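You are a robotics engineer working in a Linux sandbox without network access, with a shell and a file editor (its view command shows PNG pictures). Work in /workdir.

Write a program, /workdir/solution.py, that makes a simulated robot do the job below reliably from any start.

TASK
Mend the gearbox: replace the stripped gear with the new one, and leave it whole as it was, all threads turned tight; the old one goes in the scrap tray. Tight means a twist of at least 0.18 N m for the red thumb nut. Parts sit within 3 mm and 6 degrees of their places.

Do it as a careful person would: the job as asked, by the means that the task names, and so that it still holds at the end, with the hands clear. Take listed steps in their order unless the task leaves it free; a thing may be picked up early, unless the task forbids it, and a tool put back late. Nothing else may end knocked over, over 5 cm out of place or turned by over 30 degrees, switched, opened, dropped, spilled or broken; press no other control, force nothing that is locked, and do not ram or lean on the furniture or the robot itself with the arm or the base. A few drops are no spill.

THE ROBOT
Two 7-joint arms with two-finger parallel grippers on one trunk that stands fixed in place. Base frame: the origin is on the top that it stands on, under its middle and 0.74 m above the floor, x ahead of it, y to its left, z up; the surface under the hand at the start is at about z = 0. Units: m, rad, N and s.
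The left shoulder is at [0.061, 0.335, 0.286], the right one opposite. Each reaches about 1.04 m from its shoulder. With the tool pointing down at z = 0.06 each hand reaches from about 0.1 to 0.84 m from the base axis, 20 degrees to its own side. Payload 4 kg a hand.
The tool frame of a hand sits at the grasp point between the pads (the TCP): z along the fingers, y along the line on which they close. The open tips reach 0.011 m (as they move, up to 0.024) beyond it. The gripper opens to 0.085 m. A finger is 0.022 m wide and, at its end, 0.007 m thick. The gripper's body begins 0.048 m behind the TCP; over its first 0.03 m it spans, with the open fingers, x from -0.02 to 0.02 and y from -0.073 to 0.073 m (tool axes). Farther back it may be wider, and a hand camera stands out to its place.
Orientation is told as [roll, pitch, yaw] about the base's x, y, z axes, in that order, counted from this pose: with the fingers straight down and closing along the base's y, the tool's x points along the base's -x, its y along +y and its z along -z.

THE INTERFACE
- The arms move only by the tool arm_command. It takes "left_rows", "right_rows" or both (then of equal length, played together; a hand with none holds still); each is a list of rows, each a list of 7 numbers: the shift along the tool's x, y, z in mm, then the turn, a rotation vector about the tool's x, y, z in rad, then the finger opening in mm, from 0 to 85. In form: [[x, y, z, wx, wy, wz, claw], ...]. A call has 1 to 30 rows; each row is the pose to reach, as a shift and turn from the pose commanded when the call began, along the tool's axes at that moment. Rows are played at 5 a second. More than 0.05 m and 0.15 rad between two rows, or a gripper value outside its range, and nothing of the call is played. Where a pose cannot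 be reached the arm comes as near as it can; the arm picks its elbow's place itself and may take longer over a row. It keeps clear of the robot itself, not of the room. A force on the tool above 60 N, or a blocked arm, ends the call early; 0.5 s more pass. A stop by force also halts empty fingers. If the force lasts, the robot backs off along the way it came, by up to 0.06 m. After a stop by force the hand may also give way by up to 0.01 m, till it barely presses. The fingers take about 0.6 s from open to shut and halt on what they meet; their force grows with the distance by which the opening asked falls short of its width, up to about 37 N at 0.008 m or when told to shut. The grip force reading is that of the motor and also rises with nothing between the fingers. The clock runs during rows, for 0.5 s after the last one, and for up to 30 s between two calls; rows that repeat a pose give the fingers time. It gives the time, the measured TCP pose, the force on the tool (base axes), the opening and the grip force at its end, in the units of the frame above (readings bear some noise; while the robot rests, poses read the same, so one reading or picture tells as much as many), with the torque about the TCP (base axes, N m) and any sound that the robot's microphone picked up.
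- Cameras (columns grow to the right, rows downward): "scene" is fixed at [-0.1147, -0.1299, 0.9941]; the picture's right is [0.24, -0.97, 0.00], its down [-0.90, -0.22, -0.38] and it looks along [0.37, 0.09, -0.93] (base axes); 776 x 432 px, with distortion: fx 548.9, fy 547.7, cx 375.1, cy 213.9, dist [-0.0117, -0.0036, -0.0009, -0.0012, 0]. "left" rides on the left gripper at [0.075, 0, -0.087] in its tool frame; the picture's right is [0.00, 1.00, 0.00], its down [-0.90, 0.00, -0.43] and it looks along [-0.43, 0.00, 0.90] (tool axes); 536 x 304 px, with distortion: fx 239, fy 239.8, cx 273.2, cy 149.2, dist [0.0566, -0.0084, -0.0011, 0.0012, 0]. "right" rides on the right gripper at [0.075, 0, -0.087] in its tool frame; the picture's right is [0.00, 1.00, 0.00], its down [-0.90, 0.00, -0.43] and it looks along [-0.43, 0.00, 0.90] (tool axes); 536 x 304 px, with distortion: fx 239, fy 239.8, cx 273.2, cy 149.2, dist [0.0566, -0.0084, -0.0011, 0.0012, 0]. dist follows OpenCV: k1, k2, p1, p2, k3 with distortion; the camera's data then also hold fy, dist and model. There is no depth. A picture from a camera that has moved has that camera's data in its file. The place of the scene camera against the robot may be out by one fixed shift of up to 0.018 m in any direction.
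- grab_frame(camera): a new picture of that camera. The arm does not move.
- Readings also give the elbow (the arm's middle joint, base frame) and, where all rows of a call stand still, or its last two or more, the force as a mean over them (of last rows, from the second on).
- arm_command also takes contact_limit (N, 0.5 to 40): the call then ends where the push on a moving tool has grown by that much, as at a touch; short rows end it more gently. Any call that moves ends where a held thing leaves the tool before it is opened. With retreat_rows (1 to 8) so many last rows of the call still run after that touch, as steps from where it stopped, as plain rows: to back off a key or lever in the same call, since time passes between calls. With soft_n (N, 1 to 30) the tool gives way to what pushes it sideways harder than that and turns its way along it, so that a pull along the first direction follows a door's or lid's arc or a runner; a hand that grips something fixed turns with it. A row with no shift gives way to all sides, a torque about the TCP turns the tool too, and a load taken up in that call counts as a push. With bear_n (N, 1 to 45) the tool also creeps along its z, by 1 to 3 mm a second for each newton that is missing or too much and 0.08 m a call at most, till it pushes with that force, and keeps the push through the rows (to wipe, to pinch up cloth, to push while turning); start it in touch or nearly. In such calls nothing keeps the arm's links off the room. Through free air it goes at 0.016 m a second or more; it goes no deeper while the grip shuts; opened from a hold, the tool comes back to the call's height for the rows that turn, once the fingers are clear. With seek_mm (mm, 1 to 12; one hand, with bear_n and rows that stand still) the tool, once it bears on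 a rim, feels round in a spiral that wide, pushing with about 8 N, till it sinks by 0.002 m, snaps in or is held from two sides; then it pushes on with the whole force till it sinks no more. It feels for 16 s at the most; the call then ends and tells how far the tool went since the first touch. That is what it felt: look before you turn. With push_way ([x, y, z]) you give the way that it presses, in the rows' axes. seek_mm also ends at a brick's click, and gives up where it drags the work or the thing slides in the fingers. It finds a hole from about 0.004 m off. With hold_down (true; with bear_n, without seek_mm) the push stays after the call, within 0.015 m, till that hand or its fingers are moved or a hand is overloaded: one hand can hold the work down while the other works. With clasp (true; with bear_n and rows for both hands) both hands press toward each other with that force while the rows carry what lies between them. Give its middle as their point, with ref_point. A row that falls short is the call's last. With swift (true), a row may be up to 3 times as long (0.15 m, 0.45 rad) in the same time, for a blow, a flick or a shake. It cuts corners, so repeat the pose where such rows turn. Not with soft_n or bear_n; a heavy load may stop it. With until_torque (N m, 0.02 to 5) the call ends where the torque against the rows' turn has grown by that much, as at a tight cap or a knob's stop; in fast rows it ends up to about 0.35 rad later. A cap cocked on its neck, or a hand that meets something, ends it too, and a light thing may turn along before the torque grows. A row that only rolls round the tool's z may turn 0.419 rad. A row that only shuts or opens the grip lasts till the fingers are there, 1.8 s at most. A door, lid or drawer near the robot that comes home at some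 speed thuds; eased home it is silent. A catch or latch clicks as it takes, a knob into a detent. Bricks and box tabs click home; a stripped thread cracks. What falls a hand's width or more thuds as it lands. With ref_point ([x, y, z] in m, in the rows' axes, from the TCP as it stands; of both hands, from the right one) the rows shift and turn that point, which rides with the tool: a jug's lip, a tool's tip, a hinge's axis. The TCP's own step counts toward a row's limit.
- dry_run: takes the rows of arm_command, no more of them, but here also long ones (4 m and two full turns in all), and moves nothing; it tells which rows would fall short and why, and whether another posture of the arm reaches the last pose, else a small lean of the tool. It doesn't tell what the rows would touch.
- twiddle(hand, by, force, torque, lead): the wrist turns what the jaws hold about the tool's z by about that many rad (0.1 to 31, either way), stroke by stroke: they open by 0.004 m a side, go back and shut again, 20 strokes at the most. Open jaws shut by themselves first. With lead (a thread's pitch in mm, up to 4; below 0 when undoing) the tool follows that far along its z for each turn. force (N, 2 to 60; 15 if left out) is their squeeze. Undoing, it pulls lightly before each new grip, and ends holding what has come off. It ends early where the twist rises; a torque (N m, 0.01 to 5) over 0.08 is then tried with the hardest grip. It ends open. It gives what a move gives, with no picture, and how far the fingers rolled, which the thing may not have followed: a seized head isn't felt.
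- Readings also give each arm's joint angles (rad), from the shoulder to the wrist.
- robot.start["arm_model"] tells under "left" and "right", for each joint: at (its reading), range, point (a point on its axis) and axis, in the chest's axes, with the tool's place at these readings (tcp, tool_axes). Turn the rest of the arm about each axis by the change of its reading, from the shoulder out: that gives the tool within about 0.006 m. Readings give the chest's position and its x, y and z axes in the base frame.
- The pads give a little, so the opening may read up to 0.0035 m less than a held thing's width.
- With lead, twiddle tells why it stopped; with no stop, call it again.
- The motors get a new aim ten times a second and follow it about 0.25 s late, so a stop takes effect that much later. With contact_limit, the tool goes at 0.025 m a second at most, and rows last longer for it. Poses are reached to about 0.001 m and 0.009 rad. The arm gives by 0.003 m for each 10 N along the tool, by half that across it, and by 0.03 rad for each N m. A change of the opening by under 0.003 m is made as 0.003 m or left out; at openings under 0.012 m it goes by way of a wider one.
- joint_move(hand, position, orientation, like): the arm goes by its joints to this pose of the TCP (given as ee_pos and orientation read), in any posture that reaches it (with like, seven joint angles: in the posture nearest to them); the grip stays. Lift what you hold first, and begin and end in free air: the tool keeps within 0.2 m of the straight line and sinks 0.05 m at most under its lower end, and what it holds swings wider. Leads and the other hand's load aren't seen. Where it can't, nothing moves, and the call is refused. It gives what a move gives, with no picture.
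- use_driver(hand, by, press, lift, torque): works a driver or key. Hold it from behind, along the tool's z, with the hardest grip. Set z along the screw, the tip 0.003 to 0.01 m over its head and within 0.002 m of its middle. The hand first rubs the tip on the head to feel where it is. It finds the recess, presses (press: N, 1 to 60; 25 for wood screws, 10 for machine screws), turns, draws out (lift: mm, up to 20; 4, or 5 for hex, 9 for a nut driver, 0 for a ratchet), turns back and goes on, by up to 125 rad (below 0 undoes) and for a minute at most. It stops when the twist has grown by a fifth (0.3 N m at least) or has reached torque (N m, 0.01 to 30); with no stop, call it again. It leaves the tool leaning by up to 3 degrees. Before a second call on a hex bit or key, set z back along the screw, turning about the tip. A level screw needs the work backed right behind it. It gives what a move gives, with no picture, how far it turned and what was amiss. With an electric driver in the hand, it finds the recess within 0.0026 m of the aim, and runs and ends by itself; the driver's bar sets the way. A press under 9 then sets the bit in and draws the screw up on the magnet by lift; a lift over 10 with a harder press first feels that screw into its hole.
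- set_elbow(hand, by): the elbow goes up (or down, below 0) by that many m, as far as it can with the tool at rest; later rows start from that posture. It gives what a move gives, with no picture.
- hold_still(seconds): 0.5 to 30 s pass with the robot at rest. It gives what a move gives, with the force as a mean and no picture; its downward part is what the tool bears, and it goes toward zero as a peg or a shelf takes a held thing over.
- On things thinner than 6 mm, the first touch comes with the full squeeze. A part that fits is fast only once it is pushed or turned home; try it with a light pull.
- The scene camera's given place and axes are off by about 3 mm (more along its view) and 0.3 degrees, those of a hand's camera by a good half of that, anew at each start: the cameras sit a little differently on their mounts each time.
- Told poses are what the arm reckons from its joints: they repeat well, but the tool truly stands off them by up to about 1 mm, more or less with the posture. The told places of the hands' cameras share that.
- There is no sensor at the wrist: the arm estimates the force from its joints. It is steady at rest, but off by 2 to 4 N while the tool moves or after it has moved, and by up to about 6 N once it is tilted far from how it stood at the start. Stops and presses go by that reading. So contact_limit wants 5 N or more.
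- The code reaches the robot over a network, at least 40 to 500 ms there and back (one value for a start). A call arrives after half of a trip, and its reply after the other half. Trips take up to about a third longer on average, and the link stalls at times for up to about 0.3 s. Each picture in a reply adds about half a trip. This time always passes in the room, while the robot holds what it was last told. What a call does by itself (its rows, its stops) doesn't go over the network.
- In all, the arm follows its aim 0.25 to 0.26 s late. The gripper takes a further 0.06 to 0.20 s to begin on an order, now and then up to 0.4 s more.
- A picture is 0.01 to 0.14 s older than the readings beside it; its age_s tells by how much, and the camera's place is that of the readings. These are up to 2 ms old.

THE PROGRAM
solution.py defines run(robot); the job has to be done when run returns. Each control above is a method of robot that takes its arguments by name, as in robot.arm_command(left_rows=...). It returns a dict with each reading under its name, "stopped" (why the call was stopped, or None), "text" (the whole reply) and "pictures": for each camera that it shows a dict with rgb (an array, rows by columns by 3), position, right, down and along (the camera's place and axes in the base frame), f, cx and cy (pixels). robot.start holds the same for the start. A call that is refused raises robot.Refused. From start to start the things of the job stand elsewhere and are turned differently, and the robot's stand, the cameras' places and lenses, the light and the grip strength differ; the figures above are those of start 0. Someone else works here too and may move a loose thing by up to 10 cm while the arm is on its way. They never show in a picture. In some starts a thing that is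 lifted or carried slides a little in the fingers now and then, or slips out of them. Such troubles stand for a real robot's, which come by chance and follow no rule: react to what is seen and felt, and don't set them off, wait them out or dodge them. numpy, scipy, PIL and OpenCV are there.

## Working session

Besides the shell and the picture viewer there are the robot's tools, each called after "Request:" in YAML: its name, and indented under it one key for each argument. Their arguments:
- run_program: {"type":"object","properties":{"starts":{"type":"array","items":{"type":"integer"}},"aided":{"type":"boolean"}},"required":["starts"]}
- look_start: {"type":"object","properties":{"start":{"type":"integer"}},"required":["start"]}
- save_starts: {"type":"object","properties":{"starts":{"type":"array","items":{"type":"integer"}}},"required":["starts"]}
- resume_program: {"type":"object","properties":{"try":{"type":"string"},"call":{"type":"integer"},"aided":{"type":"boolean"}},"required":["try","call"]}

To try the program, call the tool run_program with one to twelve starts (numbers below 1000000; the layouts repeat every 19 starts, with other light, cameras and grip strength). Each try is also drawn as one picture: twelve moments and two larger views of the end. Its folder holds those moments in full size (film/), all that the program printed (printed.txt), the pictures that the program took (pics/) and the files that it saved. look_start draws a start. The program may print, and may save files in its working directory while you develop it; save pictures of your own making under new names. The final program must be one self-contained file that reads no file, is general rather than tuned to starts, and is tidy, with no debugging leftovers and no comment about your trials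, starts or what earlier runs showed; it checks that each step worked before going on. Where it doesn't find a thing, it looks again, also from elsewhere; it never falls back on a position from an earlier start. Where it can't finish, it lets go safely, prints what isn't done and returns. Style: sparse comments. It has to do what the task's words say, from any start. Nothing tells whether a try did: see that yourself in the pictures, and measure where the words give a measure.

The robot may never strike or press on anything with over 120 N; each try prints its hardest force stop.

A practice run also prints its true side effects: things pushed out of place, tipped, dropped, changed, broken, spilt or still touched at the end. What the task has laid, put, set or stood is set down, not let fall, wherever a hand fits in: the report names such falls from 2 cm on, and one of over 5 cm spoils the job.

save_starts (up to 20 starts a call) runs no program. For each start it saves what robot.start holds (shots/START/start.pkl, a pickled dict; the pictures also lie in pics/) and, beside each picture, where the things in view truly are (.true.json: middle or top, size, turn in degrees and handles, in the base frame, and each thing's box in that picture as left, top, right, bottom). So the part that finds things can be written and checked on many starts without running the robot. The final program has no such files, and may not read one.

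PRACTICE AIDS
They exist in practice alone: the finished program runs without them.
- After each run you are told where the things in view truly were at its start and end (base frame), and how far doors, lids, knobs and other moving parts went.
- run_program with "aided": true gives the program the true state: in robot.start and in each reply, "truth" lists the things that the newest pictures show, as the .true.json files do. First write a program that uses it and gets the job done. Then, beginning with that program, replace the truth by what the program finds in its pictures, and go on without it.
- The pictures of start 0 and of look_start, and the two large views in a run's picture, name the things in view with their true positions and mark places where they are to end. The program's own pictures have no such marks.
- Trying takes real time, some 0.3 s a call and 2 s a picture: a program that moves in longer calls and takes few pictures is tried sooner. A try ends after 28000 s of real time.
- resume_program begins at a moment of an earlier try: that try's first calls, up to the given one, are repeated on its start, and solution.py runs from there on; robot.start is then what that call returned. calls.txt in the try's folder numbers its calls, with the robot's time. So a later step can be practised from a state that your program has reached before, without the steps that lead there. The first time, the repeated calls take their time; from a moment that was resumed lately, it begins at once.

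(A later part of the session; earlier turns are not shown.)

Request:
run_program:
  starts: [24,26,30,31]
  aided: true

```text
start 24: the program ran to its end; ended at 64 s after 39 calls; force stops 0; side effects: none; picture: runs/016_start24/film.png
truly, at the start (base frame, m): steel pinion middle [0.14, -0.007, 0.024], turned -77.0 degrees; drive gear middle [0.14, -0.072, 0.024], turned -84.0 degrees; new gear middle [0.221, 0.017, 0.01], turned 75.0 degrees; gearbox cover middle [0.14, -0.045, 0.028], turned -90.0 degrees; red thumb nut middle [0.14, 0.023, 0.05], turned -90.0 degrees; red thumb nut middle [0.14, -0.113, 0.05], turned -90.0 degrees; stripped gear middle [0.14, -0.034, 0.024], turned -90.0 degrees; scrap tray top [0.038, -0.167, 0.004], turned -80.0 degrees; leaflet middle [0.406, -0.157, 0.133], turned -86.0 degrees
truly, at the end (base frame, m): steel pinion middle [0.14, -0.007, 0.024], turned -77.0 degrees; drive gear middle [0.14, -0.072, 0.024], turned -84.0 degrees; new gear middle [0.221, 0.017, 0.01], turned 75.0 degrees; gearbox cover middle [0.14, -0.045, 0.028], turned -90.0 degrees; red thumb nut middle [0.14, 0.023, 0.05], turned -90.0 degrees; red thumb nut middle [0.14, -0.113, 0.05], turned -90.0 degrees; stripped gear middle [0.14, -0.034, 0.024], turned -90.0 degrees; scrap tray top [0.038, -0.167, 0.004], turned -80.0 degrees; scrap tray middle [0.038, -0.167, 0.011], turned -80.0 degrees; leaflet middle [0.406, -0.157, 0.133], turned -86.0 degrees; red card box lid middle [0.24, -0.655, 0.002], turned to -0.0 degrees (shut 90.0, open 0.0); red card box right lid wing middle [0.242, -0.752, 0.002], turned to 0.0 degrees (shut 90.0, open 0.0); leaflet middle [0.474, -0.655, 0.133], turned -90.0 degrees;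 red card box back wall middle [0.163, -0.655, 0.002], turned to -0.0 degrees (shut 90.0, open 0.0); red card box right back ear middle [0.162, -0.762, 0.002], turned to 0.0 degrees (shut 90.0, open 0.0); red card box lid flap middle [0.312, -0.655, 0.002], turned to 0.0 degrees (shut 90.0, open 0.0)
truly, parts that move: red card box lid turns from 90 (shut) to 0 (open) degrees: -0 at the start, -0 to -0 on the way, -0 at the end; red card box right lid wing turns from 90 (shut) to 0 (open) degrees: 0 at the start, 0 to 0 on the way, 0 at the end; red card box back wall turns from 90 (shut) to 0 (open) degrees: -0 at the start, -0 to -0 on the way, -0 at the end; red card box right back ear turns from 90 (shut) to 0 (open) degrees: 0 at the start, 0 to 0 on the way, 0 at the end; red card box lid flap turns from 90 (shut) to 0 (open) degrees: 0 at the start, 0 to 0 on the way, 0 at the end; red card box left lid wing turns from 90 (shut) to 0 (open) degrees: 0 at the start, 0 to 0 on the way, 0 at the end
right [ 1.9 -0.5  1.1  1.6  0.5  1.8  2.3] [-1.1  0.2  0.1  1.3 -0.   1.6 -0.3] [ 0.2197 -0.7003  0.3996] 8.7 
left [ 0.3  0.6 -0.5  0.8  0.3  1.8  2.5] [ 0.7 -0.  -0.4  1.6 -0.   1.5  0.5] [0.2003 0.0603 0.3805] 6.8

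start 26: the program ran to its end; ended at 57 s after 39 calls; force stops 0; side effects: none; picture: runs/016_start26/film.png
truly, at the start (base frame, m): steel pinion middle [0.14, -0.007, 0.024], turned -77.0 degrees; drive gear middle [0.14, -0.072, 0.024], turned -84.0 degrees; new gear middle [0.107, 0.109, 0.01], turned 15.0 degrees; gearbox cover middle [0.14, -0.045, 0.028], turned -90.0 degrees; red thumb nut middle [0.14, 0.023, 0.05], turned -90.0 degrees; red thumb nut middle [0.14, -0.113, 0.05], turned -90.0 degrees; stripped gear middle [0.14, -0.034, 0.024], turned -90.0 degrees; scrap tray top [0.029, -0.182, 0.004], turned -103.0 degrees; leaflet middle [0.32, 0.057, 0.133], turned -80.0 degrees; leaflet middle [0.474, -0.655, 0.133], turned -90.0 degrees; gear pack middle [0.157, -0.44, 0.01], turned 7.0 degrees
truly, at the end (base frame, m): steel pinion middle [0.14, -0.007, 0.024], turned -77.0 degrees; drive gear middle [0.14, -0.072, 0.024], turned -84.0 degrees; new gear middle [0.107, 0.109, 0.01], turned 15.0 degrees; gearbox cover middle [0.14, -0.045, 0.028], turned -90.0 degrees; red thumb nut middle [0.14, 0.023, 0.05], turned -90.0 degrees; red thumb nut middle [0.14, -0.113, 0.05], turned -90.0 degrees; stripped gear middle [0.14, -0.034, 0.024], turned -90.0 degrees; scrap tray top [0.029, -0.182, 0.004], turned -103.0 degrees; leaflet middle [0.32, 0.057, 0.133], turned -80.0 degrees; scrap tray middle [0.029, -0.182, 0.011], turned -103.0 degrees; red card box lid middle [0.24, -0.655, 0.002], turned to -0.0 degrees (shut 90.0, open 0.0); red card box right lid wing middle [0.242, -0.752, 0.002], turned to 0.0 degrees (shut 90.0, open 0.0); leaflet middle [0.474, -0.655, 0.133], turned -90.0 degrees; red card box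 back wall middle [0.163, -0.655, 0.002], turned to -0.0 degrees (shut 90.0, open 0.0); red card box right back ear middle [0.162, -0.762, 0.002], turned to 0.0 degrees (shut 90.0, open 0.0); red card box lid flap middle [0.312, -0.655, 0.002], turned to 0.0 degrees (shut 90.0, open 0.0)
truly, parts that move: red card box lid turns from 90 (shut) to 0 (open) degrees: -0 at the start, -0 to -0 on the way, -0 at the end; red card box lid flap turns from 90 (shut) to 0 (open) degrees: 0 at the start, 0 to 0 on the way, 0 at the end; red card box left lid wing turns from 90 (shut) to 0 (open) degrees: 0 at the start, 0 to 0 on the way, 0 at the end; red card box left back ear turns from 90 (shut) to 0 (open) degrees: 0 at the start, 0 to 0 on the way, 0 at the end; red card box right lid wing turns from 90 (shut) to 0 (open) degrees: 0 at the start, 0 to 0 on the way, 0 at the end; red card box back wall turns from 90 (shut) to 0 (open) degrees: -0 at the start, -0 to -0 on the way, -0 at the end; red card box right back ear turns from 90 (shut) to 0 (open) degrees: 0 at the start, 0 to 0 on the way, 0 at the end
right [-0.8  0.6 -1.6  1.3  0.6  1.8  2.5] [-1.1  0.2  0.1  1.3 -0.   1.6 -0.3] [ 0.2204 -0.6996  0.4001] 8.9 
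left [ 0.3  0.4 -0.4  1.1  0.2  1.7  2.5] [ 0.7 -0.  -0.4  1.6 -0.   1.5  0.5] [0.2001 0.06   0.3799] 6.6

start 30: the program ran to its end; ended at 55 s after 39 calls; force stops 0; side effects: none; picture: runs/016_start30/film.png
truly, at the start (base frame, m): steel pinion middle [0.14, -0.007, 0.024], turned -77.0 degrees; drive gear middle [0.14, -0.072, 0.024], turned -84.0 degrees; new gear middle [0.261, 0.122, 0.01], turned 145.0 degrees; gearbox cover middle [0.14, -0.045, 0.028], turned -90.0 degrees; red thumb nut middle [0.14, 0.023, 0.05], turned -90.0 degrees; red thumb nut middle [0.14, -0.113, 0.05], turned -90.0 degrees; stripped gear middle [0.14, -0.034, 0.024], turned -90.0 degrees; scrap tray top [-0.001, -0.197, 0.004], turned -79.0 degrees; leaflet middle [0.303, -0.158, 0.133], turned -91.0 degrees; leaflet middle [0.474, -0.655, 0.133], turned -90.0 degrees; gear pack middle [0.157, -0.44, 0.01], turned 7.0 degrees; red card box left lid wing middle [0.242, -0.558, 0.002], turned to 0.0 degrees (shut 90.0, open 0.0)
truly, at the end (base frame, m): steel pinion middle [0.14, -0.007, 0.024], turned -77.0 degrees; drive gear middle [0.14, -0.072, 0.024], turned -84.0 degrees; new gear middle [0.261, 0.122, 0.01], turned 145.0 degrees; gearbox cover middle [0.14, -0.045, 0.028], turned -90.0 degrees; red thumb nut middle [0.14, 0.023, 0.05], turned -89.0 degrees; red thumb nut middle [0.14, -0.113, 0.05], turned -90.0 degrees; stripped gear middle [0.14, -0.034, 0.024], turned -90.0 degrees; scrap tray top [-0.001, -0.197, 0.004], turned -79.0 degrees; leaflet middle [0.303, -0.158, 0.133], turned -91.0 degrees; scrap tray middle [-0.001, -0.197, 0.011], turned -79.0 degrees; red card box lid middle [0.24, -0.655, 0.002], turned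 to -0.0 degrees (shut 90.0, open 0.0); red card box right lid wing middle [0.242, -0.752, 0.002], turned to 0.0 degrees (shut 90.0, open 0.0); leaflet middle [0.474, -0.655, 0.133], turned -90.0 degrees; red card box back wall middle [0.163, -0.655, 0.002], turned to -0.0 degrees (shut 90.0, open 0.0); red card box right back ear middle [0.162, -0.762, 0.002], turned to 0.0 degrees (shut 90.0, open 0.0); red card box lid flap middle [0.312, -0.655, 0.002], turned to 0.0 degrees (shut 90.0, open 0.0)
truly, parts that move: red card box left lid wing turns from 90 (shut) to 0 (open) degrees: 0 at the start, 0 to 0 on the way, 0 at the end; red card box lid turns from 90 (shut) to 0 (open) degrees: -0 at the start, -0 to -0 on the way, -0 at the end; red card box right lid wing turns from 90 (shut) to 0 (open) degrees: 0 at the start, 0 to 0 on the way, 0 at the end; red card box back wall turns from 90 (shut) to 0 (open) degrees: -0 at the start, -0 to -0 on the way, -0 at the end; red card box right back ear turns from 90 (shut) to 0 (open) degrees: 0 at the start, 0 to 0 on the way, 0 at the end; red card box lid flap turns from 90 (shut) to 0 (open) degrees: 0 at the start, 0 to 0 on the way, 0 at the end
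right [-0.9  0.6 -1.6  1.4  0.6  1.8  2.5] [-1.1  0.2  0.1  1.3 -0.   1.6 -0.3] [ 0.2201 -0.6995  0.4005] 8.9 
left [ 0.2  0.4 -0.4  1.2  0.2  1.7  2.5] [ 0.8 -0.  -0.3  1.6 -0.   1.5  0.5] [0.1997 0.0599 0.3799] 6.5

start 31: the program ran to its end; ended at 59 s after 39 calls; force stops 0; side effects: none; picture: runs/016_start31/film.png
truly, at the start (base frame, m): steel pinion middle [0.14, -0.007, 0.024], turned -77.0 degrees; drive gear middle [0.14, -0.072, 0.024], turned -84.0 degrees; gearbox cover middle [0.14, -0.045, 0.028], turned -90.0 degrees; red thumb nut middle [0.14, 0.023, 0.05], turned -90.0 degrees; red thumb nut middle [0.14, -0.113, 0.05], turned -90.0 degrees; stripped gear middle [0.14, -0.034, 0.024], turned -90.0 degrees; scrap tray top [-0.003, -0.153, 0.004], turned -128.0 degrees; leaflet middle [0.304, -0.137, 0.133], turned -88.0 degrees
truly, at the end (base frame, m): steel pinion middle [0.14, -0.007, 0.024], turned -77.0 degrees; drive gear middle [0.14, -0.072, 0.024], turned -84.0 degrees; new gear middle [0.069, 0.173, 0.01], turned 120.0 degrees; gearbox cover middle [0.14, -0.045, 0.028], turned -90.0 degrees; red thumb nut middle [0.14, 0.023, 0.05], turned -90.0 degrees; red thumb nut middle [0.14, -0.113, 0.05], turned -90.0 degrees; stripped gear middle [0.14, -0.034, 0.024], turned -90.0 degrees; scrap tray top [-0.003, -0.153, 0.004], turned -128.0 degrees; leaflet middle [0.304, -0.137, 0.133], turned -88.0 degrees; scrap tray middle [-0.003, -0.153, 0.011], turned -128.0 degrees; red card box lid middle [0.24, -0.655, 0.002], turned to -0.0 degrees (shut 90.0, open 0.0); red card box right lid wing middle [0.242, -0.752, 0.002], turned to 0.0 degrees (shut 90.0, open 0.0); leaflet middle [0.474, -0.655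, 0.133], turned -90.0 degrees; red card box back wall middle [0.163, -0.655, 0.002], turned to -0.0 degrees (shut 90.0, open 0.0); red card box right back ear middle [0.162, -0.762, 0.002], turned to 0.0 degrees (shut 90.0, open 0.0); red card box lid flap middle [0.312, -0.655, 0.002], turned to 0.0 degrees (shut 90.0, open 0.0)
truly, parts that move: red card box lid turns from 90 (shut) to 0 (open) degrees: -0 at the start, -0 to -0 on the way, -0 at the end; red card box right lid wing turns from 90 (shut) to 0 (open) degrees: 0 at the start, 0 to 0 on the way, 0 at the end; red card box back wall turns from 90 (shut) to 0 (open) degrees: -0 at the start, -0 to -0 on the way, -0 at the end; red card box right back ear turns from 90 (shut) to 0 (open) degrees: 0 at the start, 0 to 0 on the way, 0 at the end; red card box lid flap turns from 90 (shut) to 0 (open) degrees: 0 at the start, 0 to 0 on the way, 0 at the end; red card box left lid wing turns from 90 (shut) to 0 (open) degrees: 0 at the start, 0 to 0 on the way, 0 at the end; red card box right side turns from 90 (shut) to 0 (open) degrees: 0 at the start, 0 to 0 on the way, 0 at the end
right [-0.6  0.5 -1.3  1.2  0.5  1.8  2.5] [-1.1  0.2  0.1  1.3 -0.   1.6 -0.4] [ 0.2201 -0.7003  0.4006] 9.0 
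left [-0.3  0.5 -1.   1.1  0.4  1.7  2.6] [ 0.7 -0.  -0.4  1.6 -0.   1.5  0.5] [0.2003 0.0599 0.38  ] 6.8
```

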